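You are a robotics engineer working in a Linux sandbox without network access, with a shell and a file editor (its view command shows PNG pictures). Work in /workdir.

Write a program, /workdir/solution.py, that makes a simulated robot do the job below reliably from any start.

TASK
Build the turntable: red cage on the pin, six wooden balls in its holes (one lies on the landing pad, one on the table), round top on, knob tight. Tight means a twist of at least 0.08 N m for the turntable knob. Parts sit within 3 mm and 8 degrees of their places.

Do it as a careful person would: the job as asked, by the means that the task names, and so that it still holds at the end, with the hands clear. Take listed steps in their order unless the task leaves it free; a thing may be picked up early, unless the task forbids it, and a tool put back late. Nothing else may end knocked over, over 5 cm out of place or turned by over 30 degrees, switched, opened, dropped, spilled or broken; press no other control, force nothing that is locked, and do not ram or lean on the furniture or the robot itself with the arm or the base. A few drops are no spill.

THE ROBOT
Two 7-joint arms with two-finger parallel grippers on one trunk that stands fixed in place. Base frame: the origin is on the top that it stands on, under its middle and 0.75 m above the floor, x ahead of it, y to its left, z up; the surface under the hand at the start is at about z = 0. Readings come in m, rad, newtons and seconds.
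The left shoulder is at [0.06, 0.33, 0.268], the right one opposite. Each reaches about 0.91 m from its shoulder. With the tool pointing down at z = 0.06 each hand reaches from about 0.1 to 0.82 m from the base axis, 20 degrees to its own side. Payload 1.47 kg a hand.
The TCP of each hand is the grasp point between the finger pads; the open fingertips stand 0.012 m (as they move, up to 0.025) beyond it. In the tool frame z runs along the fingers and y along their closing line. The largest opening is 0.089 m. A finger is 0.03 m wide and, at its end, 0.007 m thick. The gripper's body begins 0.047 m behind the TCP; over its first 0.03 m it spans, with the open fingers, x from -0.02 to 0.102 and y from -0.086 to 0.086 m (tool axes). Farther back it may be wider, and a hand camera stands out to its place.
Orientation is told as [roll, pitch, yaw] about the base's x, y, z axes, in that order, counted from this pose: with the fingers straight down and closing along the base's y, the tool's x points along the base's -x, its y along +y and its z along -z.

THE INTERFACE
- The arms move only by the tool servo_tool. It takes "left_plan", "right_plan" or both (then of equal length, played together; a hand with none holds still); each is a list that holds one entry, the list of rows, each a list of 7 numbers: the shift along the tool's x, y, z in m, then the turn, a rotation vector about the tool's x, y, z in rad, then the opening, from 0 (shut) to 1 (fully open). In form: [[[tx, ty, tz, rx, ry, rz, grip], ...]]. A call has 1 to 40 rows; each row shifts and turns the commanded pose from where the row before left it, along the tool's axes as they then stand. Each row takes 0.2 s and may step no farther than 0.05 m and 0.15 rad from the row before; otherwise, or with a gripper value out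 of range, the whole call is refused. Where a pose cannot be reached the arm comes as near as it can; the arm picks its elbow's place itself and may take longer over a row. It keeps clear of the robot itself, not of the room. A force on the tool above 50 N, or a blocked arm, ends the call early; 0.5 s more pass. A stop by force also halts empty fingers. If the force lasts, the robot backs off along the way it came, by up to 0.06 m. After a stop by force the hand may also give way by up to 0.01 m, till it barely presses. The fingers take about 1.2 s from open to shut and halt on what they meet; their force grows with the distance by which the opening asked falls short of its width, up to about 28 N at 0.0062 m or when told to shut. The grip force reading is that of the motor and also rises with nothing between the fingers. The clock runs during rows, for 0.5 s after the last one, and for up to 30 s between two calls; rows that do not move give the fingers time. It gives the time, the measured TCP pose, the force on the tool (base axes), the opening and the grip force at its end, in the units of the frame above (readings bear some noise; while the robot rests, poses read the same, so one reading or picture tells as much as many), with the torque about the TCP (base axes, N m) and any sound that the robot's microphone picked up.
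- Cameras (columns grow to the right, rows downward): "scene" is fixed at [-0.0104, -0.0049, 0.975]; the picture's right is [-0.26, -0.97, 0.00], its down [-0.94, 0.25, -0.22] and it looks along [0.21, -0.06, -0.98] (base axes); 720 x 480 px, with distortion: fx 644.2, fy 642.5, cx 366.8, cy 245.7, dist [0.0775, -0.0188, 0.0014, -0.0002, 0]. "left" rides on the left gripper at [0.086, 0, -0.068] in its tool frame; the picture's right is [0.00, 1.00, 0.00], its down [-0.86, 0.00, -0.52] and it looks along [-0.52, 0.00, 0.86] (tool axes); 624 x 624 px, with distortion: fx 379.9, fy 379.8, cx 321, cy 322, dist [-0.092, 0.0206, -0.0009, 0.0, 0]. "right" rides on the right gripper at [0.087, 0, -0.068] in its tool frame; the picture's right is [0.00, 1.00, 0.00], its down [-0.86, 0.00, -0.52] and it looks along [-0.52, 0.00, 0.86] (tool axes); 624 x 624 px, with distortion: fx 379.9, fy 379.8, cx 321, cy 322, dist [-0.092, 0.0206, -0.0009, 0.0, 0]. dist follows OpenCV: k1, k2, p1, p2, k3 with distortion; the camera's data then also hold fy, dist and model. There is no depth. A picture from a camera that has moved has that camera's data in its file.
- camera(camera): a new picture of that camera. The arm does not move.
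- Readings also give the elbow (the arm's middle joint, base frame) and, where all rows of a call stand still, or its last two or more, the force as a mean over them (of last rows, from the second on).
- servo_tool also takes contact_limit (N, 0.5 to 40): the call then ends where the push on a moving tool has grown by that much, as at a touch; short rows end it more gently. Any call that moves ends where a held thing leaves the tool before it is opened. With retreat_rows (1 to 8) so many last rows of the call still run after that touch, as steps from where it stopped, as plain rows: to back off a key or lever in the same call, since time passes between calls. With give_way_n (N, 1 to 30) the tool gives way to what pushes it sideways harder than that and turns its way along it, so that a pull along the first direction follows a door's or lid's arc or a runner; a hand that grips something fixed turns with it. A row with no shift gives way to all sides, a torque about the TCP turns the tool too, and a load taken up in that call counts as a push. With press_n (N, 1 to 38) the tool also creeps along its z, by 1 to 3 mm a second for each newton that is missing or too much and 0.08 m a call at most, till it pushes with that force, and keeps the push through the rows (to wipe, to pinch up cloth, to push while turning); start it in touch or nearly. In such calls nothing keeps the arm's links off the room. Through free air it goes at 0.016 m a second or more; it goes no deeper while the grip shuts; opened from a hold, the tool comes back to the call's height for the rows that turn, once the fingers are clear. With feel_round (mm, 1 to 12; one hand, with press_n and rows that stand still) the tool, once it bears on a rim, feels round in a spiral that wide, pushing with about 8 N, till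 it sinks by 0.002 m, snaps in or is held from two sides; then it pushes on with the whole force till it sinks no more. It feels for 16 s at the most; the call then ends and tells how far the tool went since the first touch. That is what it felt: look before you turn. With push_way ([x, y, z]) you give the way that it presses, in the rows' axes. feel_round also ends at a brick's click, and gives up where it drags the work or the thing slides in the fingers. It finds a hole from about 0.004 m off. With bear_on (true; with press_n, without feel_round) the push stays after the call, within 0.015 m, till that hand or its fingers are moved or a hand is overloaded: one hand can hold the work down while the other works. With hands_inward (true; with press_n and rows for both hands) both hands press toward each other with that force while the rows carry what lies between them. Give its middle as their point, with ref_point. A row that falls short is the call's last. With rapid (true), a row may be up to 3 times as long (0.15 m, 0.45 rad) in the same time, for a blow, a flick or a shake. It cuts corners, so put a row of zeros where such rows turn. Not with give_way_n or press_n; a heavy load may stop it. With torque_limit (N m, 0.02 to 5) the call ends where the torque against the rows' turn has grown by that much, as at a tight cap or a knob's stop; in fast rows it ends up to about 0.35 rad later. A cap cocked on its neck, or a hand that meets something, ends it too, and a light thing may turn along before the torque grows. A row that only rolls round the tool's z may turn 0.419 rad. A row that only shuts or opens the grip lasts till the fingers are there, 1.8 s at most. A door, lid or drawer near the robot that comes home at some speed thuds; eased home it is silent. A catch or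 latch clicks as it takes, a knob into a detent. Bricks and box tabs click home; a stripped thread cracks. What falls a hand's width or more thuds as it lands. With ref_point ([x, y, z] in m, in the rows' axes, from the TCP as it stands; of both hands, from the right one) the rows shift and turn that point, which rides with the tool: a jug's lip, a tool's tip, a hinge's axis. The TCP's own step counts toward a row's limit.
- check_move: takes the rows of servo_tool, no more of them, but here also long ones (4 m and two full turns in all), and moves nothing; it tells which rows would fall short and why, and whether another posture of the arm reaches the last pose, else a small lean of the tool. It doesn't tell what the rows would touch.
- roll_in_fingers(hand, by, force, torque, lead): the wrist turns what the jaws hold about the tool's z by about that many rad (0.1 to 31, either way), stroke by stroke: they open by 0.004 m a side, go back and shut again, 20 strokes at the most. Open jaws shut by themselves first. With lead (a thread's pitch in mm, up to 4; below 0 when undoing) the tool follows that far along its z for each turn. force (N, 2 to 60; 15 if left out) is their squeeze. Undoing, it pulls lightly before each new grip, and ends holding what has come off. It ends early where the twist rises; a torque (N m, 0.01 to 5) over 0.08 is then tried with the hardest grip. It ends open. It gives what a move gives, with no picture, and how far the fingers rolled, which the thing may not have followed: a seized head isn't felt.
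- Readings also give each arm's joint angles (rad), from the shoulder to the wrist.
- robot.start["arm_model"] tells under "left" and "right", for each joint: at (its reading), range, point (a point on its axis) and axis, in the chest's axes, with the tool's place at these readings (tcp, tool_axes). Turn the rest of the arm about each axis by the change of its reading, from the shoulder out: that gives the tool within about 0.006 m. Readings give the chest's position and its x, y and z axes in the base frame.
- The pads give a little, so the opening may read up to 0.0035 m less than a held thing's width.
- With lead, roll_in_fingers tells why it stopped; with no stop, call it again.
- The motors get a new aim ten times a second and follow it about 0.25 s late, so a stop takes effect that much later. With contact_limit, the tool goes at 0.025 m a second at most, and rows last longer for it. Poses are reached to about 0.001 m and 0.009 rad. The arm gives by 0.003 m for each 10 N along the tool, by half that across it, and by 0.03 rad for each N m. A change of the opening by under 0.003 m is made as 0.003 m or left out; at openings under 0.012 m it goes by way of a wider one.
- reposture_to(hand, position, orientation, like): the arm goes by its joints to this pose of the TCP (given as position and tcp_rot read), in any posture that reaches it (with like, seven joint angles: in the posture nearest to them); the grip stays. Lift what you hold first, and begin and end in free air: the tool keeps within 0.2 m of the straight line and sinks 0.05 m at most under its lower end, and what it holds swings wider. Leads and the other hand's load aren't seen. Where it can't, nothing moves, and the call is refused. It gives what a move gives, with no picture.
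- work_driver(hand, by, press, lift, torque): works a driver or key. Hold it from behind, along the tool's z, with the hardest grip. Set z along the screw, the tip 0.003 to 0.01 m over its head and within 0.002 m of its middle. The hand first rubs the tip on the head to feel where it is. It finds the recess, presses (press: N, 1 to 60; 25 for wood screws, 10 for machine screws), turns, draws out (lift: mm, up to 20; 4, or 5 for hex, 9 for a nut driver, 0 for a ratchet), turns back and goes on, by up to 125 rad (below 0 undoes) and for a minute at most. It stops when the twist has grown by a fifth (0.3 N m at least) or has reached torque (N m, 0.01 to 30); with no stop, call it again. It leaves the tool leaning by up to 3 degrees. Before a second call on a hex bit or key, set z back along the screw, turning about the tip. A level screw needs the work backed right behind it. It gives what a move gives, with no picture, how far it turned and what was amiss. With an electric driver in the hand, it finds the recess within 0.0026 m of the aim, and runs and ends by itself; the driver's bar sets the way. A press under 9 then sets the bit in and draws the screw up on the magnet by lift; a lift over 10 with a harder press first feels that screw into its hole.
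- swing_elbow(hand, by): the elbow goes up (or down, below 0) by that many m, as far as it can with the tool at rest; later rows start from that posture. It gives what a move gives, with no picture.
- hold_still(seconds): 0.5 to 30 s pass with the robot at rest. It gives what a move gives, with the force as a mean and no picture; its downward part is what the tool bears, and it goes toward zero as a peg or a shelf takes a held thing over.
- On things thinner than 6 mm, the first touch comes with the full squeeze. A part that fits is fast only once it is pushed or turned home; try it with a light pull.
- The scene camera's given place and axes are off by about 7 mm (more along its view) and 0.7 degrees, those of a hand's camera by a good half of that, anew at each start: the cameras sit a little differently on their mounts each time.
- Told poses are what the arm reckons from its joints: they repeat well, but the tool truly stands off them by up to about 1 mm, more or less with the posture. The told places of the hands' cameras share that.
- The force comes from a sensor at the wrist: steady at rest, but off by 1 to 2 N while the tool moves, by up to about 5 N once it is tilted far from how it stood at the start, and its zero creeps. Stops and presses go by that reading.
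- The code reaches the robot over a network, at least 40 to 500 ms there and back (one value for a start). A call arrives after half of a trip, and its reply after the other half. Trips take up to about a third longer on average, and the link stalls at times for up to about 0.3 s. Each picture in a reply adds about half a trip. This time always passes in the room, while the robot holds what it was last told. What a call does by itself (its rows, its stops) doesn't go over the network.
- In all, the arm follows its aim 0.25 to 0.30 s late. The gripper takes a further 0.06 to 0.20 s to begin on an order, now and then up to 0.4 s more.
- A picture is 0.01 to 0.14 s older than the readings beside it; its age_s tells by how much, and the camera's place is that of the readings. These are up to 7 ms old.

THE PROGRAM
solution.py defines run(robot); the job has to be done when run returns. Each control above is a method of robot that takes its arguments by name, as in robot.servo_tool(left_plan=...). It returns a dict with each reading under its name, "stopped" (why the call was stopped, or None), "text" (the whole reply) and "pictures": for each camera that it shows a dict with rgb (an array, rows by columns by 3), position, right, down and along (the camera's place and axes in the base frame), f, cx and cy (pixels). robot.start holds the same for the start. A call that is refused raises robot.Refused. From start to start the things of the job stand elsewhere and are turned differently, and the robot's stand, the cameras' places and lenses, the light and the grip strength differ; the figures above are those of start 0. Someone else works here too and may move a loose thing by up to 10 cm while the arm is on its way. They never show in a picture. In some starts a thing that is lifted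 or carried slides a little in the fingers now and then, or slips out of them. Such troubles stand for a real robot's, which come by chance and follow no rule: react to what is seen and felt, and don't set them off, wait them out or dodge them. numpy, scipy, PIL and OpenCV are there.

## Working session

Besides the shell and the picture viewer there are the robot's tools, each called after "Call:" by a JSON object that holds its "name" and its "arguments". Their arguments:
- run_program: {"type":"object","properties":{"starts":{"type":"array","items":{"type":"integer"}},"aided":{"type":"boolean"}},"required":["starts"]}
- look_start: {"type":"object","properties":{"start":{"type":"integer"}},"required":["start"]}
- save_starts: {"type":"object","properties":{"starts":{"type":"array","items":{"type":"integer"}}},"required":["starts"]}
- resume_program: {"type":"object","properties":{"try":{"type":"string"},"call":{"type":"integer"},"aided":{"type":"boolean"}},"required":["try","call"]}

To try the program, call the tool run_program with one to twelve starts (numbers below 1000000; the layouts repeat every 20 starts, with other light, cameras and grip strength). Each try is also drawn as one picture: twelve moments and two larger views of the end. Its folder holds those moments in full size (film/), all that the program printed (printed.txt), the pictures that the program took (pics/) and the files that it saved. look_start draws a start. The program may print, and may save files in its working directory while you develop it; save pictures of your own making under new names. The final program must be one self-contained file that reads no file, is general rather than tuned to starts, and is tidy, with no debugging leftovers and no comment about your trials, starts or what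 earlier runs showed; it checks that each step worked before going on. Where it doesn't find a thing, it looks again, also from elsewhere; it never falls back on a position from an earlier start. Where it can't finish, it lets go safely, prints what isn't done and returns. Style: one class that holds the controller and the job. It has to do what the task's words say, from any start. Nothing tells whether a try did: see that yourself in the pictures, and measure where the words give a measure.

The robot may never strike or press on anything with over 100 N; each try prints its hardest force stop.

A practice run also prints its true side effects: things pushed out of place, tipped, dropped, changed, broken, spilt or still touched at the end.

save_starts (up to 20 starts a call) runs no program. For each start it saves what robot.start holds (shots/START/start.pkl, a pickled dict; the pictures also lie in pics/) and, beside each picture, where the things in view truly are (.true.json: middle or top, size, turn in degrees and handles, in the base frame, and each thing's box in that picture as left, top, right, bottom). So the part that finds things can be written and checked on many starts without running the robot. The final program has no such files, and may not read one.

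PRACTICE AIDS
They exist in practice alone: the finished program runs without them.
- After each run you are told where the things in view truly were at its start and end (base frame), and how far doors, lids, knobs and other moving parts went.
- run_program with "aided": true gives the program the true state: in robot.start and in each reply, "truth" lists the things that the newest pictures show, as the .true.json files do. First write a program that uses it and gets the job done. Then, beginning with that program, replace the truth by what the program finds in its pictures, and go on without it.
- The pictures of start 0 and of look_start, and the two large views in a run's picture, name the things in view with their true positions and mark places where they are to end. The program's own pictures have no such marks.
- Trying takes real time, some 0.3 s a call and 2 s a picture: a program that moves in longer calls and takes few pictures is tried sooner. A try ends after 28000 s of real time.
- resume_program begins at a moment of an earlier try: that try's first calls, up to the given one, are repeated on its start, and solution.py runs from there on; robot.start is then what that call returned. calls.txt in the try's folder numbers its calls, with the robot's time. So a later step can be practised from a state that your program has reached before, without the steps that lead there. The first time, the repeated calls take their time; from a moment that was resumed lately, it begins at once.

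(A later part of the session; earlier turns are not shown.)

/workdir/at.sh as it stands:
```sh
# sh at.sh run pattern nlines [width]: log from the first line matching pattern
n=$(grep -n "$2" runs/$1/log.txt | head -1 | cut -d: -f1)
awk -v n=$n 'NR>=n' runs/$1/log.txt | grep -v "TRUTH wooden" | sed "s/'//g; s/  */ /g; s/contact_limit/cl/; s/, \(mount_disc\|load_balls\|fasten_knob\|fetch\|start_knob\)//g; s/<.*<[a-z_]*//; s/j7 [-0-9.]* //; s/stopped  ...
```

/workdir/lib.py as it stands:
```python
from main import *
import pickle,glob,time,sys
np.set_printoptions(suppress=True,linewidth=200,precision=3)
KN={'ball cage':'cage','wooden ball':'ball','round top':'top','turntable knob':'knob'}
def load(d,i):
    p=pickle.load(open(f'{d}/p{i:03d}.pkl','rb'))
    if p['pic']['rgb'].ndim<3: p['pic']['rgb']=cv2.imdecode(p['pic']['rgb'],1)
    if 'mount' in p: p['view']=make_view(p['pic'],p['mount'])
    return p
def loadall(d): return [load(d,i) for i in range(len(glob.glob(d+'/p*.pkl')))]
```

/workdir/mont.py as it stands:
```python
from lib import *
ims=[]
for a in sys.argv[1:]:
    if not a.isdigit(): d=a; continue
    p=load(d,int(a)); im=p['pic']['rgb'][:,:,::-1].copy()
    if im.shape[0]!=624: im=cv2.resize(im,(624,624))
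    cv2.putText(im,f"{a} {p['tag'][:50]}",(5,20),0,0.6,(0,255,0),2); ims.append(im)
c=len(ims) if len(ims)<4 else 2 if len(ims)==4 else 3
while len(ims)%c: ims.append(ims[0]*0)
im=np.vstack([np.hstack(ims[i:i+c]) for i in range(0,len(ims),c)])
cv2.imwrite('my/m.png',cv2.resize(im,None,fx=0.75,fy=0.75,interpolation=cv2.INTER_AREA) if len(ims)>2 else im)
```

Call:
{"name": "run_program", "arguments": {"starts": [206,303,304,308,314,315,316,319], "aided": true}}

```text
start 206: the program ran to its end; ended at 716 s after 372 calls; force stops 0; side effects: none; picture: runs/018_start206/film.png
truly, at the start (base frame, m): ball cage middle [0.31, 0.098, 0.013], turned -78.0 degrees; wooden ball middle [0.262, 0.008, 0.014], turned -90.0 degrees; wooden ball middle [0.262, -0.036, 0.014], turned -90.0 degrees; wooden ball middle [0.31, 0.008, 0.014], turned 90.0 degrees; wooden ball middle [0.31, -0.036, 0.014], turned 90.0 degrees; wooden ball middle [0.465, -0.018, 0.028], turned -89.0 degrees; wooden ball middle [0.355, 0.254, 0.01], turned 74.0 degrees; round top middle [0.254, -0.355, 0.015], turned 92.0 degrees; turntable knob middle [0.36, -0.014, 0.012], turned -90.0 degrees; right arrow key middle [0.446, 0.252, 0.104], slid to -0.0 (shut 0.0, open 0.002); down arrow key middle [0.435, 0.269, 0.104], slid to -0.0 (shut 0.0, open 0.002); up arrow key middle [0.423, 0.286, 0.104], slid to -0.0 (shut 0.0, open 0.002); right shift key middle [0.458, 0.275, 0.104], slid to -0.0 (shut 0.0, open 0.002); left arrow key middle [0.411, 0.303, 0.104], slid to -0.0 (shut 0.0, open 0.002); slash key middle [0.44, 0.301, 0.104], slid to -0.0 (shut 0.0, open 0.002); full stop key middle [0.43, 0.315, 0.104], slid to -0.0 (shut 0.0, open 0.002)
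truly, at the end (base frame, m): round top middle [0.309, -0.14, 0.066], turned 142.0 degrees; turntable knob middle [0.31, -0.14, 0.084], turned 139.0 degrees; left arrow key middle [0.411, 0.303, 0.104], slid to -0.0 (shut 0.0, open 0.002); up arrow key middle [0.423, 0.286, 0.104], slid to -0.0 (shut 0.0, open 0.002); space key middle [0.375, 0.355, 0.104], slid to -0.0 (shut 0.0, open 0.002); down arrow key middle [0.435, 0.269, 0.104], slid to -0.0 (shut 0.0, open 0.002); right arrow key middle [0.446, 0.252, 0.104], slid to -0.0 (shut 0.0, open 0.002); comma key middle [0.421, 0.328, 0.104], slid to -0.0 (shut 0.0, open 0.002); full stop key middle [0.43, 0.315, 0.104], slid to -0.0 (shut 0.0, open 0.002); M key middle [0.411, 0.342, 0.104], slid to -0.0 (shut 0.0, open 0.002); slash key middle [0.44, 0.301, 0.104], slid to -0.0 (shut 0.0, open 0.002); N key middle [0.402, 0.356, 0.104], slid to -0.0 (shut 0.0, open 0.002); B key middle [0.392, 0.369, 0.104], slid to -0.0 (shut 0.0, open 0.002); right shift key middle [0.458, 0.275, 0.104], slid to -0.0 (shut 0.0, open 0.002); V key middle [0.383, 0.383, 0.104], slid to -0.0 (shut 0.0, open 0.002); alt key middle [0.339, 0.406, 0.104], slid to -0.0 (shut 0.0, open 0.002)
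truly, parts that move: right arrow key slides from 0 (shut) to 2 (open) mm: -0 at the start, -0 to -0 on the way, -0 at the end; down arrow key slides from 0 (shut) to 2 (open) mm: -0 at the start, -0 to -0 on the way, -0 at the end; up arrow key slides from 0 (shut) to 2 (open) mm: -0 at the start, -0 to -0 on the way, -0 at the end; right shift key slides from 0 (shut) to 2 (open) mm: -0 at the start, -0 to -0 on the way, -0 at the end; left arrow key slides from 0 (shut) to 2 (open) mm: -0 at the start, -0 to -0 on the way, -0 at the end; slash key slides from 0 (shut) to 2 (open) mm: -0 at the start, -0 to -0 on the way, -0 at the end; full stop key slides from 0 (shut) to 2 (open) mm: -0 at the start, -0 to -0 on the way, -0 at the end; space key slides from 0 (shut) to 2 (open) mm: -0 at the start, -0 to -0 on the way, -0 at the end
The turntable is built.

start 303: the program ran to its end; ended at 746 s after 375 calls; force stops 0; side effects: none; picture: runs/018_start303/film.png
truly, at the start (base frame, m): ball cage middle [0.31, 0.098, 0.013], turned -78.0 degrees; wooden ball middle [0.262, 0.008, 0.014], turned -90.0 degrees; wooden ball middle [0.262, -0.036, 0.014], turned -90.0 degrees; wooden ball middle [0.31, 0.008, 0.014], turned 90.0 degrees; wooden ball middle [0.31, -0.036, 0.014], turned 90.0 degrees; wooden ball middle [0.487, 0.01, 0.028], turned -89.0 degrees; wooden ball middle [0.348, 0.242, 0.01], turned 100.0 degrees; round top middle [0.291, -0.297, 0.019], turned -77.0 degrees; turntable knob middle [0.36, -0.014, 0.012], turned -90.0 degrees; right arrow key middle [0.446, 0.252, 0.104], slid to -0.0 (shut 0.0, open 0.002); down arrow key middle [0.434, 0.269, 0.104], slid to -0.0 (shut 0.0, open 0.002); up arrow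 key middle [0.423, 0.286, 0.104], slid to -0.0 (shut 0.0, open 0.002); right shift key middle [0.458, 0.275, 0.104], slid to -0.0 (shut 0.0, open 0.002); left arrow key middle [0.411, 0.303, 0.104], slid to -0.0 (shut 0.0, open 0.002); slash key middle [0.44, 0.301, 0.104], slid to -0.0 (shut 0.0, open 0.002); full stop key middle [0.43, 0.315, 0.104], slid to -0.0 (shut 0.0, open 0.002)
truly, at the end (base frame, m): ball cage middle [0.31, -0.141, 0.047], turned -68.0 degrees; round top middle [0.31, -0.14, 0.066], turned -62.0 degrees; turntable knob middle [0.31, -0.14, 0.084], turned 139.0 degrees; left arrow key middle [0.411, 0.303, 0.104], slid to -0.0 (shut 0.0, open 0.002); space key middle [0.375, 0.355, 0.104], slid to -0.0 (shut 0.0, open 0.002); down arrow key middle [0.434, 0.269, 0.104], slid to -0.0 (shut 0.0, open 0.002); right arrow key middle [0.446, 0.252, 0.104], slid to -0.0 (shut 0.0, open 0.002); full stop key middle [0.43, 0.315, 0.104], slid to -0.0 (shut 0.0, open 0.002); N key middle [0.402, 0.356, 0.104], slid to -0.0 (shut 0.0, open 0.002); B key middle [0.392, 0.369, 0.104], slid to -0.0 (shut 0.0, open 0.002); right shift key middle [0.458, 0.275, 0.104], slid to -0.0 (shut 0.0, open 0.002); V key middle [0.382, 0.383, 0.104], slid to -0.0 (shut 0.0, open 0.002); C key middle [0.373, 0.397, 0.104], slid to -0.0 (shut 0.0, open 0.002); enter key middle [0.479, 0.285, 0.104], slid to -0.0 (shut 0.0, open 0.002); fn key middle [0.327, 0.423, 0.104], slid to -0.0 (shut 0.0, open 0.002); carrying handle middle [0.377, 0.292, 0.043], turned to 0.0 degrees (shut 0.0, open 90.0)
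truly, parts that move: right arrow key slides from 0 (shut) to 2 (open) mm: -0 at the start, -0 to -0 on the way, -0 at the end; down arrow key slides from 0 (shut) to 2 (open) mm: -0 at the start, -0 to -0 on the way, -0 at the end; up arrow key slides from 0 (shut) to 2 (open) mm: -0 at the start, -0 to -0 on the way, -0 at the end; right shift key slides from 0 (shut) to 2 (open) mm: -0 at the start, -0 to -0 on the way, -0 at the end; left arrow key slides from 0 (shut) to 2 (open) mm: -0 at the start, -0 to -0 on the way, -0 at the end; slash key slides from 0 (shut) to 2 (open) mm: -0 at the start, -0 to -0 on the way, -0 at the end; full stop key slides from 0 (shut) to 2 (open) mm: -0 at the start, -0 to -0 on the way, -0 at the end; space key slides from 0 (shut) to 2 (open) mm: -0 at the start, -0 to -0 on the way, -0 at the end
The turntable is built.

start 304: the program ran to its end; ended at 740 s after 369 calls; force stops 0; side effects: none; picture: runs/018_start304/film.png
truly, at the start (base frame, m): ball cage middle [0.31, 0.098, 0.013], turned -78.0 degrees; wooden ball middle [0.262, 0.008, 0.014], turned -90.0 degrees; wooden ball middle [0.262, -0.036, 0.014], turned -90.0 degrees; wooden ball middle [0.31, 0.008, 0.014], turned 90.0 degrees; wooden ball middle [0.31, -0.036, 0.014], turned 90.0 degrees; wooden ball middle [0.494, 0.013, 0.028], turned -91.0 degrees; wooden ball middle [0.348, 0.231, 0.01], turned 99.0 degrees; round top middle [0.294, -0.31, 0.019], turned -56.0 degrees; turntable knob middle [0.36, -0.014, 0.012], turned -90.0 degrees; right arrow key middle [0.446, 0.252, 0.104], slid to -0.0 (shut 0.0, open 0.002); cardboard ball run middle [0.57, -0.216, 0.105], turned -92.0 degrees; down arrow key middle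 [0.435, 0.269, 0.104], slid to -0.0 (shut 0.0, open 0.002); up arrow key middle [0.423, 0.286, 0.104], slid to -0.0 (shut 0.0, open 0.002); left arrow key middle [0.411, 0.303, 0.104], slid to -0.0 (shut 0.0, open 0.002); right shift key middle [0.458, 0.275, 0.104], slid to -0.0 (shut 0.0, open 0.002); turntable stand middle [0.31, -0.14, 0.045], turned -90.0 degrees
truly, at the end (base frame, m): ball cage middle [0.31, -0.141, 0.047], turned -90.0 degrees; round top middle [0.31, -0.14, 0.066], turned -37.0 degrees; turntable knob middle [0.31, -0.14, 0.084], turned 139.0 degrees; space key middle [0.375, 0.355, 0.104], slid to -0.0 (shut 0.0, open 0.002); right arrow key middle [0.446, 0.252, 0.104], slid to -0.0 (shut 0.0, open 0.002); right shift key middle [0.458, 0.275, 0.104], slid to -0.0 (shut 0.0, open 0.002); alt key middle [0.339, 0.406, 0.104], slid to -0.0 (shut 0.0, open 0.002); C key middle [0.373, 0.397, 0.104], slid to -0.0 (shut 0.0, open 0.002); X key middle [0.363, 0.41, 0.104], slid to -0.0 (shut 0.0, open 0.002); fn key middle [0.327, 0.423, 0.104], slid to -0.0 (shut 0.0, open 0.002); enter key middle [0.479, 0.285, 0.104], slid to -0.0 (shut 0.0, open 0.002); carrying handle middle [0.377, 0.292, 0.043], turned to 0.0 degrees (shut 0.0, open 90.0); Z key middle [0.354, 0.424, 0.104], slid to -0.0 (shut 0.0, open 0.002); ctrl key middle [0.315, 0.44, 0.104], slid to -0.0 (shut 0.0, open 0.002); backslash key middle [0.501, 0.293, 0.104], slid to -0.0 (shut 0.0, open 0.002); left shift key middle [0.338, 0.446, 0.104], slid to -0.0 (shut 0.0, open 0.002)
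truly, parts that move: right arrow key slides from 0 (shut) to 2 (open) mm: -0 at the start, -0 to -0 on the way, -0 at the end; down arrow key slides from 0 (shut) to 2 (open) mm: -0 at the start, -0 to -0 on the way, -0 at the end; up arrow key slides from 0 (shut) to 2 (open) mm: -0 at the start, -0 to -0 on the way, -0 at the end; left arrow key slides from 0 (shut) to 2 (open) mm: -0 at the start, -0 to -0 on the way, -0 at the end; right shift key slides from 0 (shut) to 2 (open) mm: -0 at the start, -0 to -0 on the way, -0 at the end; space key slides from 0 (shut) to 2 (open) mm: -0 at the start, -0 to -0 on the way, -0 at the end; comma key slides from 0 (shut) to 2 (open) mm: -0 at the start, -0 to -0 on the way, -0 at the end; full stop key slides from 0 (shut) to 2 (open) mm: -0 at the start, -0 to -0 on the way, -0 at the end
The turntable is built.

start 308: the program ran to its end; ended at 731 s after 371 calls; force stops 0; side effects: none; picture: runs/018_start308/film.png
truly, at the start (base frame, m): ball cage middle [0.26, 0.048, 0.013], turned -78.0 degrees; wooden ball middle [0.212, -0.042, 0.014], turned -90.0 degrees; wooden ball middle [0.212, -0.086, 0.014], turned -90.0 degrees; wooden ball middle [0.26, -0.042, 0.014], turned 90.0 degrees; wooden ball middle [0.26, -0.086, 0.014], turned 90.0 degrees; wooden ball middle [0.423, -0.009, 0.028], turned -89.0 degrees; wooden ball middle [0.271, 0.174, 0.01], turned 89.0 degrees; round top middle [0.229, -0.338, 0.019], turned 46.0 degrees; turntable knob middle [0.309, -0.087, 0.012], turned 73.0 degrees; right arrow key middle [0.396, 0.202, 0.104], slid to -0.0 (shut 0.0, open 0.002); black banana plug middle [0.543, 0.208, 0.114], turned -55.0 degrees; right shift key middle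 [0.408, 0.225, 0.104], slid to -0.0 (shut 0.0, open 0.002); enter key middle [0.429, 0.235, 0.104], slid to -0.0 (shut 0.0, open 0.002); down arrow key middle [0.384, 0.219, 0.104], slid to -0.0 (shut 0.0, open 0.002); backslash key middle [0.451, 0.243, 0.104], slid to -0.0 (shut 0.0, open 0.002); red banana plug middle [0.562, 0.221, 0.114], turned -55.0 degrees
truly, at the end (base frame, m): round top middle [0.26, -0.19, 0.066], turned 85.0 degrees; turntable knob middle [0.26, -0.19, 0.084], turned -68.0 degrees; left arrow key middle [0.361, 0.253, 0.104], slid to -0.0 (shut 0.0, open 0.002); space key middle [0.325, 0.305, 0.104], slid to -0.0 (shut 0.0, open 0.002); up arrow key middle [0.373, 0.236, 0.104], slid to -0.0 (shut 0.0, open 0.002); M key middle [0.361, 0.292, 0.104], slid to -0.0 (shut 0.0, open 0.002); N key middle [0.352, 0.306, 0.104], slid to -0.0 (shut 0.0, open 0.002); full stop key middle [0.38, 0.265, 0.104], slid to -0.0 (shut 0.0, open 0.002); down arrow key middle [0.384, 0.219, 0.104], slid to -0.0 (shut 0.0, open 0.002); B key middle [0.342, 0.319, 0.104], slid to -0.0 (shut 0.0, open 0.002); slash key middle [0.39, 0.251, 0.104], slid to -0.0 (shut 0.0, open 0.002); V key middle [0.333, 0.333, 0.104], slid to -0.0 (shut 0.0, open 0.002); K key middle [0.385, 0.298, 0.104], slid to -0.0 (shut 0.0, open 0.002); J key middle [0.375, 0.312, 0.104], slid to -0.0 (shut 0.0, open 0.002); right arrow key middle [0.396, 0.202, 0.104], slid to -0.0 (shut 0.0, open 0.002); H key middle [0.365, 0.325, 0.104], slid to -0.0 (shut 0.0, open 0.002)
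truly, parts that move: right arrow key slides from 0 (shut) to 2 (open) mm: -0 at the start, -0 to -0 on the way, -0 at the end; right shift key slides from 0 (shut) to 2 (open) mm: -0 at the start, -0 to -0 on the way, -0 at the end; enter key slides from 0 (shut) to 2 (open) mm: -0 at the start, -0 to -0 on the way, -0 at the end; down arrow key slides from 0 (shut) to 2 (open) mm: -0 at the start, -0 to -0 on the way, -0 at the end; backslash key slides from 0 (shut) to 2 (open) mm: -0 at the start, -0 to -0 on the way, -0 at the end; left arrow key slides from 0 (shut) to 2 (open) mm: -0 at the start, -0 to -0 on the way, -0 at the end; space key slides from 0 (shut) to 2 (open) mm: -0 at the start, -0 to -0 on the way, -0 at the end; up arrow key slides from 0 (shut) to 2 (open) mm: -0 at the start, -0 to -0 on the way, -0 at the end
The turntable is built.

start 314: the program ran to its end; ended at 682 s after 369 calls; force stops 0; side effects: none; picture: runs/018_start314/film.png
truly, at the start (base frame, m): ball cage middle [0.31, 0.098, 0.013], turned -78.0 degrees; wooden ball middle [0.262, 0.008, 0.014], turned -90.0 degrees; wooden ball middle [0.262, -0.036, 0.014], turned -90.0 degrees; wooden ball middle [0.31, 0.008, 0.014], turned 90.0 degrees; wooden ball middle [0.31, -0.036, 0.014], turned 90.0 degrees; wooden ball middle [0.467, 0.049, 0.028], turned -89.0 degrees; wooden ball middle [0.336, 0.245, 0.01], turned 72.0 degrees; round top middle [0.322, -0.311, 0.019], turned 61.0 degrees; turntable knob middle [0.36, -0.014, 0.012], turned -90.0 degrees; cardboard ball run middle [0.554, -0.176, 0.105], turned -89.0 degrees; right arrow key middle [0.446, 0.252, 0.104], slid to -0.0 (shut 0.0, open 0.002); down arrow key middle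 [0.435, 0.269, 0.104], slid to -0.0 (shut 0.0, open 0.002); up arrow key middle [0.423, 0.286, 0.104], slid to -0.0 (shut 0.0, open 0.002); left arrow key middle [0.411, 0.303, 0.104], slid to -0.0 (shut 0.0, open 0.002); right shift key middle [0.458, 0.275, 0.104], slid to -0.0 (shut 0.0, open 0.002); slash key middle [0.44, 0.301, 0.104], slid to -0.0 (shut 0.0, open 0.002)
truly, at the end (base frame, m): ball cage middle [0.31, -0.139, 0.047], turned -79.0 degrees; round top middle [0.309, -0.139, 0.066], turned 79.0 degrees; turntable knob middle [0.309, -0.14, 0.084], turned 139.0 degrees; fn key middle [0.327, 0.423, 0.104], slid to -0.0 (shut 0.0, open 0.002); carrying handle middle [0.377, 0.292, 0.043], turned to 0.0 degrees (shut 0.0, open 90.0); ctrl key middle [0.315, 0.44, 0.104], slid to -0.0 (shut 0.0, open 0.002); left shift key middle [0.338, 0.446, 0.104], slid to -0.0 (shut 0.0, open 0.002); caps key middle [0.355, 0.462, 0.104], slid to -0.0 (shut 0.0, open 0.002); yellow ball middle [0.282, -0.555, 0.019], turned -90.0 degrees; green ball middle [0.289, -0.537, 0.019], turned 90.0 degrees; red ball middle [0.3, -0.563, 0.019], turned 90.0 degrees; blue ball middle [0.308, -0.545, 0.019], turned 90.0 degrees; tab key middle [0.372, 0.477, 0.104], slid to -0.0 (shut 0.0, open 0.002); ball dish middle [0.295, -0.55, 0.018], turned -90.0 degrees; esc key middle [0.388, 0.494, 0.104], slid to -0.0 (shut 0.0, open 0.002); craft stick middle [0.245, -0.45, 0.001], turned -78.0 degrees
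truly, parts that move: right arrow key slides from 0 (shut) to 2 (open) mm: -0 at the start, -0 to -0 on the way, -0 at the end; down arrow key slides from 0 (shut) to 2 (open) mm: -0 at the start, -0 to -0 on the way, -0 at the end; up arrow key slides from 0 (shut) to 2 (open) mm: -0 at the start, -0 to -0 on the way, -0 at the end; left arrow key slides from 0 (shut) to 2 (open) mm: -0 at the start, -0 to -0 on the way, -0 at the end; right shift key slides from 0 (shut) to 2 (open) mm: -0 at the start, -0 to -0 on the way, -0 at the end; slash key slides from 0 (shut) to 2 (open) mm: -0 at the start, -0 to -0 on the way, -0 at the end; space key slides from 0 (shut) to 2 (open) mm: -0 at the start, -0 to -0 on the way, -0 at the end; comma key slides from 0 (shut) to 2 (open) mm: -0 at the start, -0 to -0 on the way, -0 at the end
The turntable is built.

start 315: the program ran to its end; ended at 781 s after 415 calls; force stops 0; side effects: none; picture: runs/018_start315/film.png
truly, at the start (base frame, m): ball cage middle [0.31, 0.048, 0.013], turned -78.0 degrees; wooden ball middle [0.262, -0.042, 0.014], turned -90.0 degrees; wooden ball middle [0.262, -0.086, 0.014], turned -90.0 degrees; wooden ball middle [0.31, -0.042, 0.014], turned 90.0 degrees; wooden ball middle [0.31, -0.086, 0.014], turned 90.0 degrees; wooden ball middle [0.477, -0.082, 0.028], turned -84.0 degrees; wooden ball middle [0.302, 0.154, 0.01], turned 123.0 degrees; round top middle [0.333, -0.36, 0.019], turned 89.0 degrees; turntable knob middle [0.36, -0.064, 0.012], turned -90.0 degrees; right arrow key middle [0.446, 0.202, 0.104], slid to -0.0 (shut 0.0, open 0.002); down arrow key middle [0.434, 0.219, 0.104], slid to -0.0 (shut 0.0, open 0.002); up arrow key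 middle [0.423, 0.236, 0.104], slid to -0.0 (shut 0.0, open 0.002); right shift key middle [0.458, 0.225, 0.104], slid to -0.0 (shut 0.0, open 0.002); left arrow key middle [0.411, 0.253, 0.104], slid to -0.0 (shut 0.0, open 0.002); slash key middle [0.44, 0.251, 0.104], slid to -0.0 (shut 0.0, open 0.002); enter key middle [0.479, 0.235, 0.104], slid to -0.0 (shut 0.0, open 0.002)
truly, at the end (base frame, m): ball cage middle [0.311, -0.191, 0.047], turned -90.0 degrees; round top middle [0.311, -0.191, 0.066], turned 124.0 degrees; turntable knob middle [0.311, -0.191, 0.084], turned 160.0 degrees; space key middle [0.375, 0.305, 0.104], slid to -0.0 (shut 0.0, open 0.002); left arrow key middle [0.411, 0.253, 0.104], slid to -0.0 (shut 0.0, open 0.002); N key middle [0.402, 0.306, 0.104], slid to -0.0 (shut 0.0, open 0.002); B key middle [0.392, 0.319, 0.104], slid to -0.0 (shut 0.0, open 0.002); M key middle [0.411, 0.292, 0.104], slid to -0.0 (shut 0.0, open 0.002); up arrow key middle [0.423, 0.236, 0.104], slid to -0.0 (shut 0.0, open 0.002); V key middle [0.383, 0.333, 0.104], slid to -0.0 (shut 0.0, open 0.002); comma key middle [0.421, 0.278, 0.104], slid to -0.0 (shut 0.0, open 0.002); C key middle [0.373, 0.347, 0.104], slid to -0.0 (shut 0.0, open 0.002); fn key middle [0.327, 0.373, 0.104], slid to -0.0 (shut 0.0, open 0.002); down arrow key middle [0.434, 0.219, 0.104], slid to -0.0 (shut 0.0, open 0.002); slash key middle [0.44, 0.251, 0.104], slid to -0.0 (shut 0.0, open 0.002); H key middle [0.415, 0.325, 0.104], slid to -0.0 (shut 0.0, open 0.002)
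truly, parts that move: right arrow key slides from 0 (shut) to 2 (open) mm: -0 at the start, -0 to -0 on the way, -0 at the end; down arrow key slides from 0 (shut) to 2 (open) mm: -0 at the start, -0 to -0 on the way, -0 at the end; up arrow key slides from 0 (shut) to 2 (open) mm: -0 at the start, -0 to -0 on the way, -0 at the end; right shift key slides from 0 (shut) to 2 (open) mm: -0 at the start, -0 to -0 on the way, -0 at the end; left arrow key slides from 0 (shut) to 2 (open) mm: -0 at the start, -0 to -0 on the way, -0 at the end; slash key slides from 0 (shut) to 2 (open) mm: -0 at the start, -0 to -0 on the way, -0 at the end; enter key slides from 0 (shut) to 2 (open) mm: -0 at the start, -0 to -0 on the way, -0 at the end; space key slides from 0 (shut) to 2 (open) mm: -0 at the start, -0 to -0 on the way, -0 at the end
The turntable is built.

start 316: the program ran to its end; ended at 684 s after 373 calls; force stops 0; side effects: none; picture: runs/018_start316/film.png
truly, at the start (base frame, m): ball cage middle [0.31, 0.098, 0.013], turned -78.0 degrees; wooden ball middle [0.262, 0.008, 0.014], turned -90.0 degrees; wooden ball middle [0.262, -0.036, 0.014], turned -90.0 degrees; wooden ball middle [0.31, 0.008, 0.014], turned 90.0 degrees; wooden ball middle [0.31, -0.036, 0.014], turned 90.0 degrees; wooden ball middle [0.471, 0.032, 0.028], turned -90.0 degrees; wooden ball middle [0.351, 0.198, 0.01], turned 78.0 degrees; round top middle [0.239, -0.33, 0.015], turned 55.0 degrees; turntable knob middle [0.36, -0.014, 0.012], turned -90.0 degrees; right arrow key middle [0.446, 0.252, 0.104], slid to -0.0 (shut 0.0, open 0.002); down arrow key middle [0.435, 0.269, 0.104], slid to -0.0 (shut 0.0, open 0.002); up arrow key middle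 [0.423, 0.286, 0.104], slid to -0.0 (shut 0.0, open 0.002); right shift key middle [0.458, 0.275, 0.104], slid to -0.0 (shut 0.0, open 0.002); left arrow key middle [0.411, 0.303, 0.104], slid to -0.0 (shut 0.0, open 0.002); slash key middle [0.44, 0.301, 0.104], slid to -0.0 (shut 0.0, open 0.002); enter key middle [0.479, 0.285, 0.104], slid to -0.0 (shut 0.0, open 0.002)
truly, at the end (base frame, m): ball cage middle [0.311, -0.141, 0.047], turned -89.0 degrees; round top middle [0.311, -0.14, 0.066], turned 74.0 degrees; turntable knob middle [0.311, -0.14, 0.084], turned 139.0 degrees; up arrow key middle [0.423, 0.286, 0.104], slid to -0.0 (shut 0.0, open 0.002); down arrow key middle [0.435, 0.269, 0.104], slid to -0.0 (shut 0.0, open 0.002); right arrow key middle [0.446, 0.252, 0.104], slid to -0.0 (shut 0.0, open 0.002); slash key middle [0.44, 0.301, 0.104], slid to -0.0 (shut 0.0, open 0.002); right shift key middle [0.458, 0.275, 0.104], slid to -0.0 (shut 0.0, open 0.002); L key middle [0.444, 0.334, 0.104], slid to -0.0 (shut 0.0, open 0.002); semicolon key middle [0.454, 0.321, 0.104], slid to -0.0 (shut 0.0, open 0.002); apostrophe key middle [0.463, 0.307, 0.104], slid to -0.0 (shut 0.0, open 0.002); enter key middle [0.479, 0.285, 0.104], slid to -0.0 (shut 0.0, open 0.002); F key middle [0.396, 0.403, 0.104], slid to -0.0 (shut 0.0, open 0.002); carrying handle middle [0.377, 0.292, 0.043], turned to 0.0 degrees (shut 0.0, open 90.0); O key middle [0.46, 0.351, 0.104], slid to -0.0 (shut 0.0, open 0.002); I key middle [0.451, 0.364, 0.104], slid to -0.0 (shut 0.0, open 0.002)
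truly, parts that move: right arrow key slides from 0 (shut) to 2 (open) mm: -0 at the start, -0 to -0 on the way, -0 at the end; down arrow key slides from 0 (shut) to 2 (open) mm: -0 at the start, -0 to -0 on the way, -0 at the end; up arrow key slides from 0 (shut) to 2 (open) mm: -0 at the start, -0 to -0 on the way, -0 at the end; right shift key slides from 0 (shut) to 2 (open) mm: -0 at the start, -0 to -0 on the way, -0 at the end; left arrow key slides from 0 (shut) to 2 (open) mm: -0 at the start, -0 to -0 on the way, -0 at the end; slash key slides from 0 (shut) to 2 (open) mm: -0 at the start, -0 to -0 on the way, -0 at the end; enter key slides from 0 (shut) to 2 (open) mm: -0 at the start, -0 to -0 on the way, -0 at the end; space key slides from 0 (shut) to 2 (open) mm: -0 at the start, -0 to -0 on the way, -0 at the end
The turntable is built.

start 319: the program ran to its end; ended at 976 s after 450 calls; force stops 0; side effects: none; picture: runs/018_start319/film.png
truly, at the start (base frame, m): ball cage middle [0.21, -0.002, 0.013], turned -78.0 degrees; wooden ball middle [0.162, -0.092, 0.014], turned -90.0 degrees; wooden ball middle [0.162, -0.136, 0.014], turned -90.0 degrees; wooden ball middle [0.21, -0.092, 0.014], turned 90.0 degrees; wooden ball middle [0.21, -0.136, 0.014], turned 90.0 degrees; wooden ball middle [0.404, -0.074, 0.028], turned -89.0 degrees; wooden ball middle [0.227, 0.145, 0.01], turned 76.0 degrees; round top middle [0.232, -0.435, 0.017], turned 110.0 degrees; turntable knob middle [0.284, -0.118, 0.012], turned -172.0 degrees; black banana plug middle [0.493, 0.158, 0.114], turned -55.0 degrees; red banana plug middle [0.512, 0.171, 0.114], turned -55.0 degrees; green signal wire middle [0.551, 0.139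, 0.097]; green signal wire middle [0.537, 0.145, 0.088]; cardboard ball run middle [0.49, -0.3, 0.105], turned -89.0 degrees; green signal wire middle [0.573, 0.162, 0.094]; short black jumper wire middle [0.543, 0.08, 0.06]
truly, at the end (base frame, m): round top middle [0.21, -0.24, 0.066], turned 166.0 degrees; turntable knob middle [0.21, -0.24, 0.084], turned 22.0 degrees; M key middle [0.311, 0.242, 0.104], slid to -0.0 (shut 0.0, open 0.002); N key middle [0.302, 0.256, 0.104], slid to -0.0 (shut 0.0, open 0.002); comma key middle [0.321, 0.228, 0.104], slid to -0.0 (shut 0.0, open 0.002); space key middle [0.275, 0.255, 0.104], slid to -0.0 (shut 0.0, open 0.002); B key middle [0.292, 0.269, 0.104], slid to -0.0 (shut 0.0, open 0.002); J key middle [0.325, 0.262, 0.104], slid to -0.0 (shut 0.0, open 0.002); K key middle [0.335, 0.248, 0.104], slid to -0.0 (shut 0.0, open 0.002); H key middle [0.315, 0.275, 0.104], slid to -0.0 (shut 0.0, open 0.002); left arrow key middle [0.311, 0.203, 0.104], slid to -0.0 (shut 0.0, open 0.002); full stop key middle [0.33, 0.215, 0.104], slid to -0.0 (shut 0.0, open 0.002); L key middle [0.344, 0.234, 0.104], slid to -0.0 (shut 0.0, open 0.002); V key middle [0.282, 0.283, 0.104], slid to -0.0 (shut 0.0, open 0.002); G key middle [0.306, 0.289, 0.104], slid to -0.0 (shut 0.0, open 0.002); U key middle [0.341, 0.278, 0.104], slid to -0.0 (shut 0.0, open 0.002)
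truly, parts that move: M key slides from 0 (shut) to 2 (open) mm: -0 at the start, -0 to -0 on the way, -0 at the end; N key slides from 0 (shut) to 2 (open) mm: -0 at the start, -0 to -0 on the way, -0 at the end; comma key slides from 0 (shut) to 2 (open) mm: -0 at the start, -0 to -0 on the way, -0 at the end; space key slides from 0 (shut) to 2 (open) mm: -0 at the start, -0 to -0 on the way, -0 at the end; B key slides from 0 (shut) to 2 (open) mm: -0 at the start, -0 to -0 on the way, -0 at the end; J key slides from 0 (shut) to 2 (open) mm: -0 at the start, -0 to -0 on the way, -0 at the end; K key slides from 0 (shut) to 2 (open) mm: -0 at the start, -0 to -0 on the way, -0 at the end; right arrow key slides from 0 (shut) to 2 (open) mm: -0 at the start, -0 to -0 on the way, -0 at the end
The turntable is built.
```

```bash
cd /workdir; python3 sm.py runs/018*; for r in runs/018*; do echo $r $(grep -c "STOP" $r/log.txt) $(grep STOP $r/log.txt | grep -v "lower_on_pin\|stroke" | wc -l); done
```

```text
018_start206 SCc+. . Bb+. b+~. b+. b+. b+. b+. Tt+(push). Kk+. .  | cf 0 cpu 59 pics 76 calls 372 | The turntable is built.
018_start303 SCc+. . Bb+. b+~. b+. b+. b+. b+. Tt+(push). Kk+. .  | cf 0 cpu 64 pics 76 calls 375 | The turntable is built.
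018_start304 SCc+. . Bb+. b+. b+. b+. b+. b+. Tt+(push). Kk+. .  | cf 0 cpu 58 pics 76 calls 369 | The turntable is built.
018_start308 SCc+. . Bb+. b+. b+. b+. b+. b+. Tt+(push). Kk+. .  | cf 0 cpu 63 pics 76 calls 371 | The turntable is built.
018_start314 SCc+. . Bb+. b+. b+. b+. b+. b+. Tt+. Kk+. .  | cf 0 cpu 64 pics 76 calls 369 | The turntable is built.
018_start315 SCc NOGRASP@53 c+. . Bb+. b+. b+ SOUND@156  LOST@157 . bb+. b+. b+. b+. TTt+(push). Kk+. .  | cf 0 cpu 65 pics 88 calls 415 | The turntable is built.
018_start316 SCc+. . Bb+. b+. b+. b+. b+. b+. Tt+(push)(feel). Kk+. .  | cf 0 cpu 61 pics 76 calls 373 | The turntable is built.
018_start319 SCc+. . Bb+. b+. b+. b+~. b+. b+. Tt+. Kk+. .  | cf 16 cpu 61 pics 76 calls 450 | The turntable is built.
runs/018_start206 5 0
runs/018_start303 5 0
runs/018_start304 5 0
runs/018_start308 5 0
runs/018_start314 4 0
runs/018_start315 6 1
runs/018_start316 7 0
runs/018_start319 4 0
```

```bash
cd /workdir && sh at.sh 018_start315 "^#4[6-9]" 30 200; echo ....; n=$(grep -n "^#150" runs/018_start315/log.txt | cut -d: -f1); sed -n "$n,+50p" runs/018_start315/log.txt | sed "s/'//g; s/  */ /g; s/,//g" | cut -c1-420
```

```text
#47 t=60.8 l [0.3515 -0.0066 0.2471] [0.0 0.218 -0.002] F [-0.1 -0.1 0.0] Tz 0.0 w 0.0888 0.1 [look spot sightings] 
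#48 pic 13 left snap
 SPOT cage [0.3099 0.0472 0.014 ] 0.32 pics 12 13
 SEEN cage 0.32 [ 0.3101 0.0473 0.0131 0.0067 0.0069 -0.3143] 0.98 err [ 0.1 -0.7 0.1] tilt 0
 PLAN left cage cost 3.56 yaw -0.52 lean 0.00
#50 t=66.4 l [0.3098 0.0476 0.2497] [0.004 -0.002 -0.524] F [0.0 -0.2 0.2] Tz 0.0 w 0.0417 0.0 [grasp] 
#51 t=74.2 l [0.3095 0.048 0.0782] [0.004 0.0 -0.524] F [-0.3 -0.3 0.2] Tz 0.01 w 0.0417 0.2 [grasp] {cl: 4} 
#52 pic 14 left snap
 TRUTH ball cage [0.29 0.026 0.013] -79.0 0
#53 t=77.0 l [0.3096 0.0474 0.2688] [0.004 -0.002 -0.524] F [0.0 -0.3 0.3] Tz 0.0 w 0.0417 0.0 [grasp] 
 GRASP cage False
#55 t=80.2 l [0.3511 0.1017 0.2457] [0.0 0.222 0.002] F [0.1 -0.4 0.2] Tz -0.01 w 0.0888 0.0 [look spot sightings] 
#56 pic 15 left snap
#58 t=82.7 l [0.3511 -0.0072 0.2451] [0.0 0.222 0.0] F [0.1 -0.4 0.3] Tz -0.02 w 0.0888 0.1 [look spot sightings] 
#59 pic 16 left snap
 SPOT cage [0.3101 0.0473 0.0131] 0.32 pics 15 16
 SEEN cage 0.32 [ 0.2898 0.0252 0.0131 0.0139 0.0049 -0.3273] 0.97 err [-0.2 -0.8 0.1] tilt 0
 PLAN left cage cost 4.14 yaw 0.17 lean -0.07
#61 t=87.4 l [0.2887 0.0257 0.2476] [-0.003 -0.075 0.175] F [0.0 -0.1 0.5] Tz 0.0 w 0.0417 0.0 [grasp] 
#62 t=95.1 l [0.2898 0.0251 0.0783] [0.0 -0.073 0.175] F [-0.1 -0.4 0.2] Tz 0.01 w 0.0417 0.1 [grasp] {cl: 4} 
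#63 pic 17 left snap
#64 t=98.5 l [0.29 0.026 0.0407] [0.0 -0.072 0.174] F [0.1 -0.3 0.1] Tz 0.01 w 0.0417 0.1 [steer grasp] {cl: 4} 
#65 t=99.8 l [0.2899 0.026 0.0408] [0.0 -0.072 0.174] F [0.1 -0.1 0.4] Tz 0.01 w 0.0279 19.3 [grip grasp] 
 GRASP cage True
#67 t=103.6 l [0.3089 -0.1905 0.133] [0.0 -0.077 0.002] F [0.1 -0.2 -0.1] Tz 0.0 w 0.0279 20.2 [carry lower_on_pin] 
#68 pic 18 left snap
 TRUTH ball cage [0.309 -0.19 0.105] -89.0 0
 HELD cage slid [ 0.5 -0.5 0. ] [-0. -0.] err [ 0.2 -1. 0.2] tilt 0
#69 t=105.6 l [0.3095 -0.1903 0.1315] [0.0 -0.077 0.002] F [0.1 -0.2 0.0] Tz 0.01 w 0.0279 19.6 [steer lower_on_pin] {cl: 4} 
#70 t=106.7 l [0.3099 -0.1905 0.1271] [0.0 -0.077 0.002] F [0.2 -0.2 -0.2] Tz 0.01 w 0.0279 20.0 [steer lower_on_pin] {cl: 4} 
....
#150 t=230.1 l [0.3091 -0.0423 0.2481] [-0.004 -0.491 -0.175] F [0.4 -0.3 0.4] Tz 0.03 w 0.0327 0.1 j7 -1.895 [grasp fetch load_balls] 
#151 t=237.8 l [0.3109 -0.0425 0.0795] [-0.005 -0.489 -0.175] F [0.5 -0.5 0.7] Tz 0.05 w 0.0327 0.1 j7 -1.319 [grasp fetch load_balls] {contact_limit: 4} 
#152 pic 39 left snap<grasp<fetch<load_balls
#153 t=241.5 l [0.3089 -0.0415 0.0395] [-0.005 -0.491 -0.174] F [0.2 -0.5 0.5] Tz 0.04 w 0.0327 0.1 j7 -1.112 [steer grasp fetch] {contact_limit: 4} 
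#154 t=242.9 l [0.3084 -0.042 0.0397] [0.0 -0.487 -0.175] F [-0.8 -1.0 0.7] Tz 0.04 w 0.0189 19.7 j7 -1.122 [grip grasp fetch] 
 GRASP ball True
#156 t=246.0 l [0.3374 -0.1738 0.1216] [0.0 -0.494 0.543] F [0.2 -0.3 0.3] Tz 0.04 w 0.0 16.3 j7 -1.012 [carry drop_in load_balls] STOP stopped in row 11 (left hand): the held thing left the tool; the commanded pose is now the measured one {heard: thud}
#157 t=246.9 l [0.3377 -0.1739 0.1217] [0.0 -0.494 0.543] F [0.4 -0.3 0.3] Tz 0.05 w 0.0 15.6 j7 -1.012 [grip still_held carry] 
 LOST!
#159 t=250.1 l [0.313 -0.155 0.1727] [0.003 -0.3 -0.429] F [0.4 -0.4 0.4] Tz 0.02 w 0.0888 0.0 j7 -2.121 [look spot seated] 
#160 t=251.4 l [0.3139 -0.1551 0.1729] [0.003 -0.3 -0.429] F [0.5 -0.3 0.7] Tz 0.01 w 0.0888 0.1 j7 -2.192 [raise_elbow look spot] {hand: left position: [0.31350172818901784 -0.15537243879921117 0.17233754383404792] like: [1.1812232654249413 0.194 0.0 2.059 -0.433 0.726 -2.121] orientation: [2.7755575615628914e-17 -0.30000000000000004 -0.4235060236948853]} 
#161 pic 40 left snap<look<spot<seated<load_balls
 TRUTH wooden ball [0.399 -0.133 0.01] 19.0 37
#163 t=253.5 l [0.285 -0.2172 0.1726] [0.004 -0.3 -0.428] F [0.4 -0.3 0.5] Tz 0.01 w 0.0888 0.0 j7 -2.087 [look spot seated] 
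#164 pic 41 left snap<look<spot<seated<load_balls
 SPOT cage [ 0.31 -0.1911 0.0473] 0.2 pics 40 41
 SEEN cage 0.2 [ 0.3106 -0.1913 0.0464 0.001 -0.0004 -0.5017] 0.76 err [-0.4 -1.3 -0.6] tilt 0
 SEATED cage True [ 0.3102 -0.1912 0.0383] [0.5455 1.5927 3.6871 4.7343]
#166 t=257.6 l [0.3796 -0.1199 0.25] [0.002 0.218 0.0] F [0.5 -0.2 0.6] Tz -0.01 w 0.0888 0.1 j7 -2.286 [look spot sightings] 
#167 pic 42 left snap<look<spot<sightings<fetch<load_balls
#169 t=259.9 l [0.3886 -0.2206 0.2495] [0.0 0.22 0.175] F [0.5 -0.1 0.7] Tz -0.01 w 0.0888 0.0 j7 -1.998 [look spot sightings] 
#170 pic 43 left snap<look<spot<sightings<fetch<load_balls
 SPOT ball [ 0.3377 -0.1739 0.016 ] 0.32 pics 42 43
 SEEN ball 0.32 [ 0.2796 -0.1744 0.0486 0. 0. 0. ] 0.81 err [-0.4 -0.4 0.6] tilt 101
 SEEN ball 0.32 [ 0.3403 -0.2075 0.0487 0. 0. 0. ] 0.76 err [-0.7 -0.5 0.7] tilt 97
 SEEN ball 0.32 [ 0.3986 -0.1334 0.0104 0. 0. 0. ] 0.75 err [-0.4 -0.4 0.4] tilt 37
 SEEN ball 0.32 [ 0.2619 -0.0871 0.0151 0. 0. 0. ] 0.57 err [-0.1 -1.1 1.1] tilt 79
 SEEN ball 0.32 [ 0.3099 -0.0871 0.0154 0. 0. 0. ] 0.53 err [-0.1 -1.1 1.4] tilt 166
#172 t=263.8 l [0.44 -0.0789 0.2443] [0.002 0.22 0.003] F [0.7 -0.3 0.4] Tz -0.01 w 0.0888 0.2 j7 -2.405 [look spot sightings] 
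#173 pic 44 left snap<look<spot<sightings<fetch<load_balls
#175 t=266.1 l [0.4566 -0.1701 0.2441] [-0.002 0.222 0.346] F [0.5 -0.4 0.6] Tz -0.02 w 0.0888 0.1 j7 -1.986 [look spot sightings] 
#176 pic 45 left snap<look<spot<sightings<fetch<load_balls
 SPOT ball [ 0.3986 -0.1334 0.0104] 0.32 pics 44 45
 SEEN ball 0.32 [ 0.3987 -0.1335 0.0095 0. 0. 0. ] 0.77 err [-0.3 -0.5 -0.5] tilt 37
 SEEN ball 0.32 [ 0.3097 -0.0869 0.0143 0. 0. 0. ] 0.60 err [-0.3 -0.9 0.3] tilt 166
 SEEN ball 0.32 [ 0.4775 -0.0827 0.0283 0. 0. 0. ] 0.52 err [-0.5 -0.7 0.3] tilt 61
 SEEN ball 0.32 [ 0.3399 -0.2097 0.0436 0. 0. 0. ] 0.52 err [-1.1 -2.7 -4.4] tilt 97
 PLAN left ball cost 4.09 yaw 2.62 lean 0.07
#178 t=273.8 l [0.3984 -0.1336 0.2497] [0.002 0.072 2.621] F [0.7 -0.1 0.4] Tz 0.0 w 0.0333 0.1 j7 0.372 [grasp fetch load_balls] 
#179 t=281.9 l [0.3999 -0.1345 0.0696] [0.002 0.072 2.621] F [0.6 -0.2 0.3] Tz 0.01 w 0.0333 0.1 j7 0.305 [grasp fetch load_balls] {contact_limit: 4} 
#180 pic 46 left snap<grasp<fetch<load_balls
#181 t=285.2 l [0.3988 -0.1341 0.0304] [0.002 0.07 2.621] F [0.6 -0.2 0.4] Tz 0.0 w 0.0333 0.1 j7 0.291 [steer grasp fetch] {contact_limit: 4} 
#182 t=286.5 l [0.3988 -0.1341 0.0303] [0.002 0.072 2.621] F [0.7 -0.3 0.6] Tz 0.0 w 0.0189 20.1 j7 0.291 [grip grasp fetch] 
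 GRASP ball True
#184 t=291.9 l [0.3415 -0.1743 0.0942] [-0.002 0.072 0.546] F [0.7 -0.3 0.5] Tz 0.0 w 0.0189 19.9 j7 -1.587 [carry drop_in load_balls] 
#185 pic 47 left snap<carry<drop_in<load_balls
 TRUTH wooden ball [0.344 -0.173 0.073] -100.0 37
 HELD ball slid [-1.8 -0.6 -0.2] [ 0. -0.] err [-0.7 -1. 0.3] tilt 37
#186 t=293.7 l [0.338 -0.1732 0.0854] [-0.002 0.072 0.546] F [0.7 -0.3 0.6] Tz -0.01 w 0.0189 19.8 j7 -1.583 [steer drop_in load_balls] {contact_limit: 4} 
#187 t=295.2 l [0.3384 -0.1733 0.0749] [-0.002 0.072 0.546] F [0.6 -0.3 0.5] Tz 0.0 w 0.0189 20.2 j7 -1.583 [steer drop_in load_balls] {contact_limit: 4} 
#188 t=296.8 l [0.3384 -0.1733 0.075] [-0.002 0.072 0.546] F [0.5 -0.3 0.6] Tz 0.0 w 0.0255 0.1 j7 -1.583 [grip release drop_in] 
```

```bash
cd /workdir && grep "PLAN" runs/018_start*/log.txt | awk '{printf "%s %s c%s y%s l%s | ", (($1!=p)?"\n"substr($1,10,8):""), $4,$6,$8,$10; p=$1}'; python3 mont.py runs/018_start315 37 38 39 44 45 46
```

```text
start206 cage c3.24 y0.17 l0.00 |  ball c0.12 y0.00 l0.00 |  ball c0.00 y0.00 l0.00 |  ball c0.79 y0.70 l-0.07 |  ball c0.03 y0.00 l0.00 |  ball c0.06 y0.00 l0.00 |  ball c3.19 y0.00 l0.00 |  top c3.86 y0.17 l0.28 |  knob c0.06 y0.00 l0.00 | 
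start303 cage c2.99 y-0.17 l0.00 |  ball c3.19 y0.00 l0.00 |  ball c0.21 y0.70 l0.00 |  ball c0.00 y0.00 l0.00 |  ball c0.03 y0.00 l0.00 |  ball c0.00 y0.00 l0.00 |  ball c0.09 y0.00 l0.00 |  top c3.30 y6.11 l0.00 |  knob c0.06 y0.00 l0.00 | 
start304 cage c3.24 y0.17 l0.00 |  ball c3.19 y0.00 l0.00 |  ball c0.19 y0.52 l0.00 |  ball c0.08 y-0.17 l0.00 |  ball c0.23 y0.35 l0.00 |  ball c0.03 y0.00 l0.00 |  ball c0.23 y0.35 l0.00 |  top c3.35 y5.93 l0.00 |  knob c0.16 y0.00 l0.00 | 
start308 cage c3.24 y0.17 l0.00 |  ball c0.08 y0.17 l0.00 |  ball c0.05 y0.17 l0.00 |  ball c0.45 y0.35 l0.14 |  ball c0.00 y0.00 l0.00 |  ball c0.23 y0.35 l0.00 |  ball c3.19 y0.00 l0.00 |  top c3.91 y0.35 l0.28 |  knob c1.38 y0.00 l0.00 | 
start314 cage c3.25 y0.00 l0.00 |  ball c0.16 y0.52 l0.00 |  ball c0.23 y0.35 l0.00 |  ball c0.05 y0.17 l0.00 |  ball c0.12 y0.00 l0.00 |  ball c0.03 y0.00 l0.00 |  ball c3.19 y0.00 l0.00 |  top c3.35 y5.93 l0.00 |  knob c0.12 y0.00 l0.00 | 
start315 cage c3.56 y-0.52 l0.00 |  cage c4.14 y0.17 l-0.07 |  ball c0.06 y0.00 l0.00 |  ball c3.94 y-0.17 l0.14 |  ball c6.00 y-0.17 l-0.49 |  ball c4.09 y2.62 l0.07 |  ball c5.02 y0.00 l-0.42 |  ball c4.07 y0.17 l0.07 |  ball c3.11 y0.87 l0.00 |  top c3.46 y5.59 l0.00 |  knob c5.24 y-0.52 l0.00 | 
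start316 cage c3.24 y0.17 l0.00 |  ball c0.41 y-0.17 l0.00 |  ball c0.08 y0.17 l0.00 |  ball c0.05 y0.17 l0.00 |  ball c0.03 y0.00 l0.00 |  ball c0.00 y0.00 l0.00 |  ball c3.22 y0.00 l0.00 |  top c4.05 y5.93 l0.35 |  knob c0.12 y0.00 l0.00 | 
start319 cage c3.16 y-0.17 l0.07 |  ball c3.19 y0.00 l0.00 |  ball c0.00 y0.00 l0.00 |  ball c0.06 y0.00 l0.00 |  ball c0.00 y0.00 l0.00 |  ball c0.27 y0.70 l0.00 |  ball c0.14 y-0.35 l0.00 |  top c3.50 y0.00 l0.14 |  knob c0.06 y0.00 l0.00 | 
```

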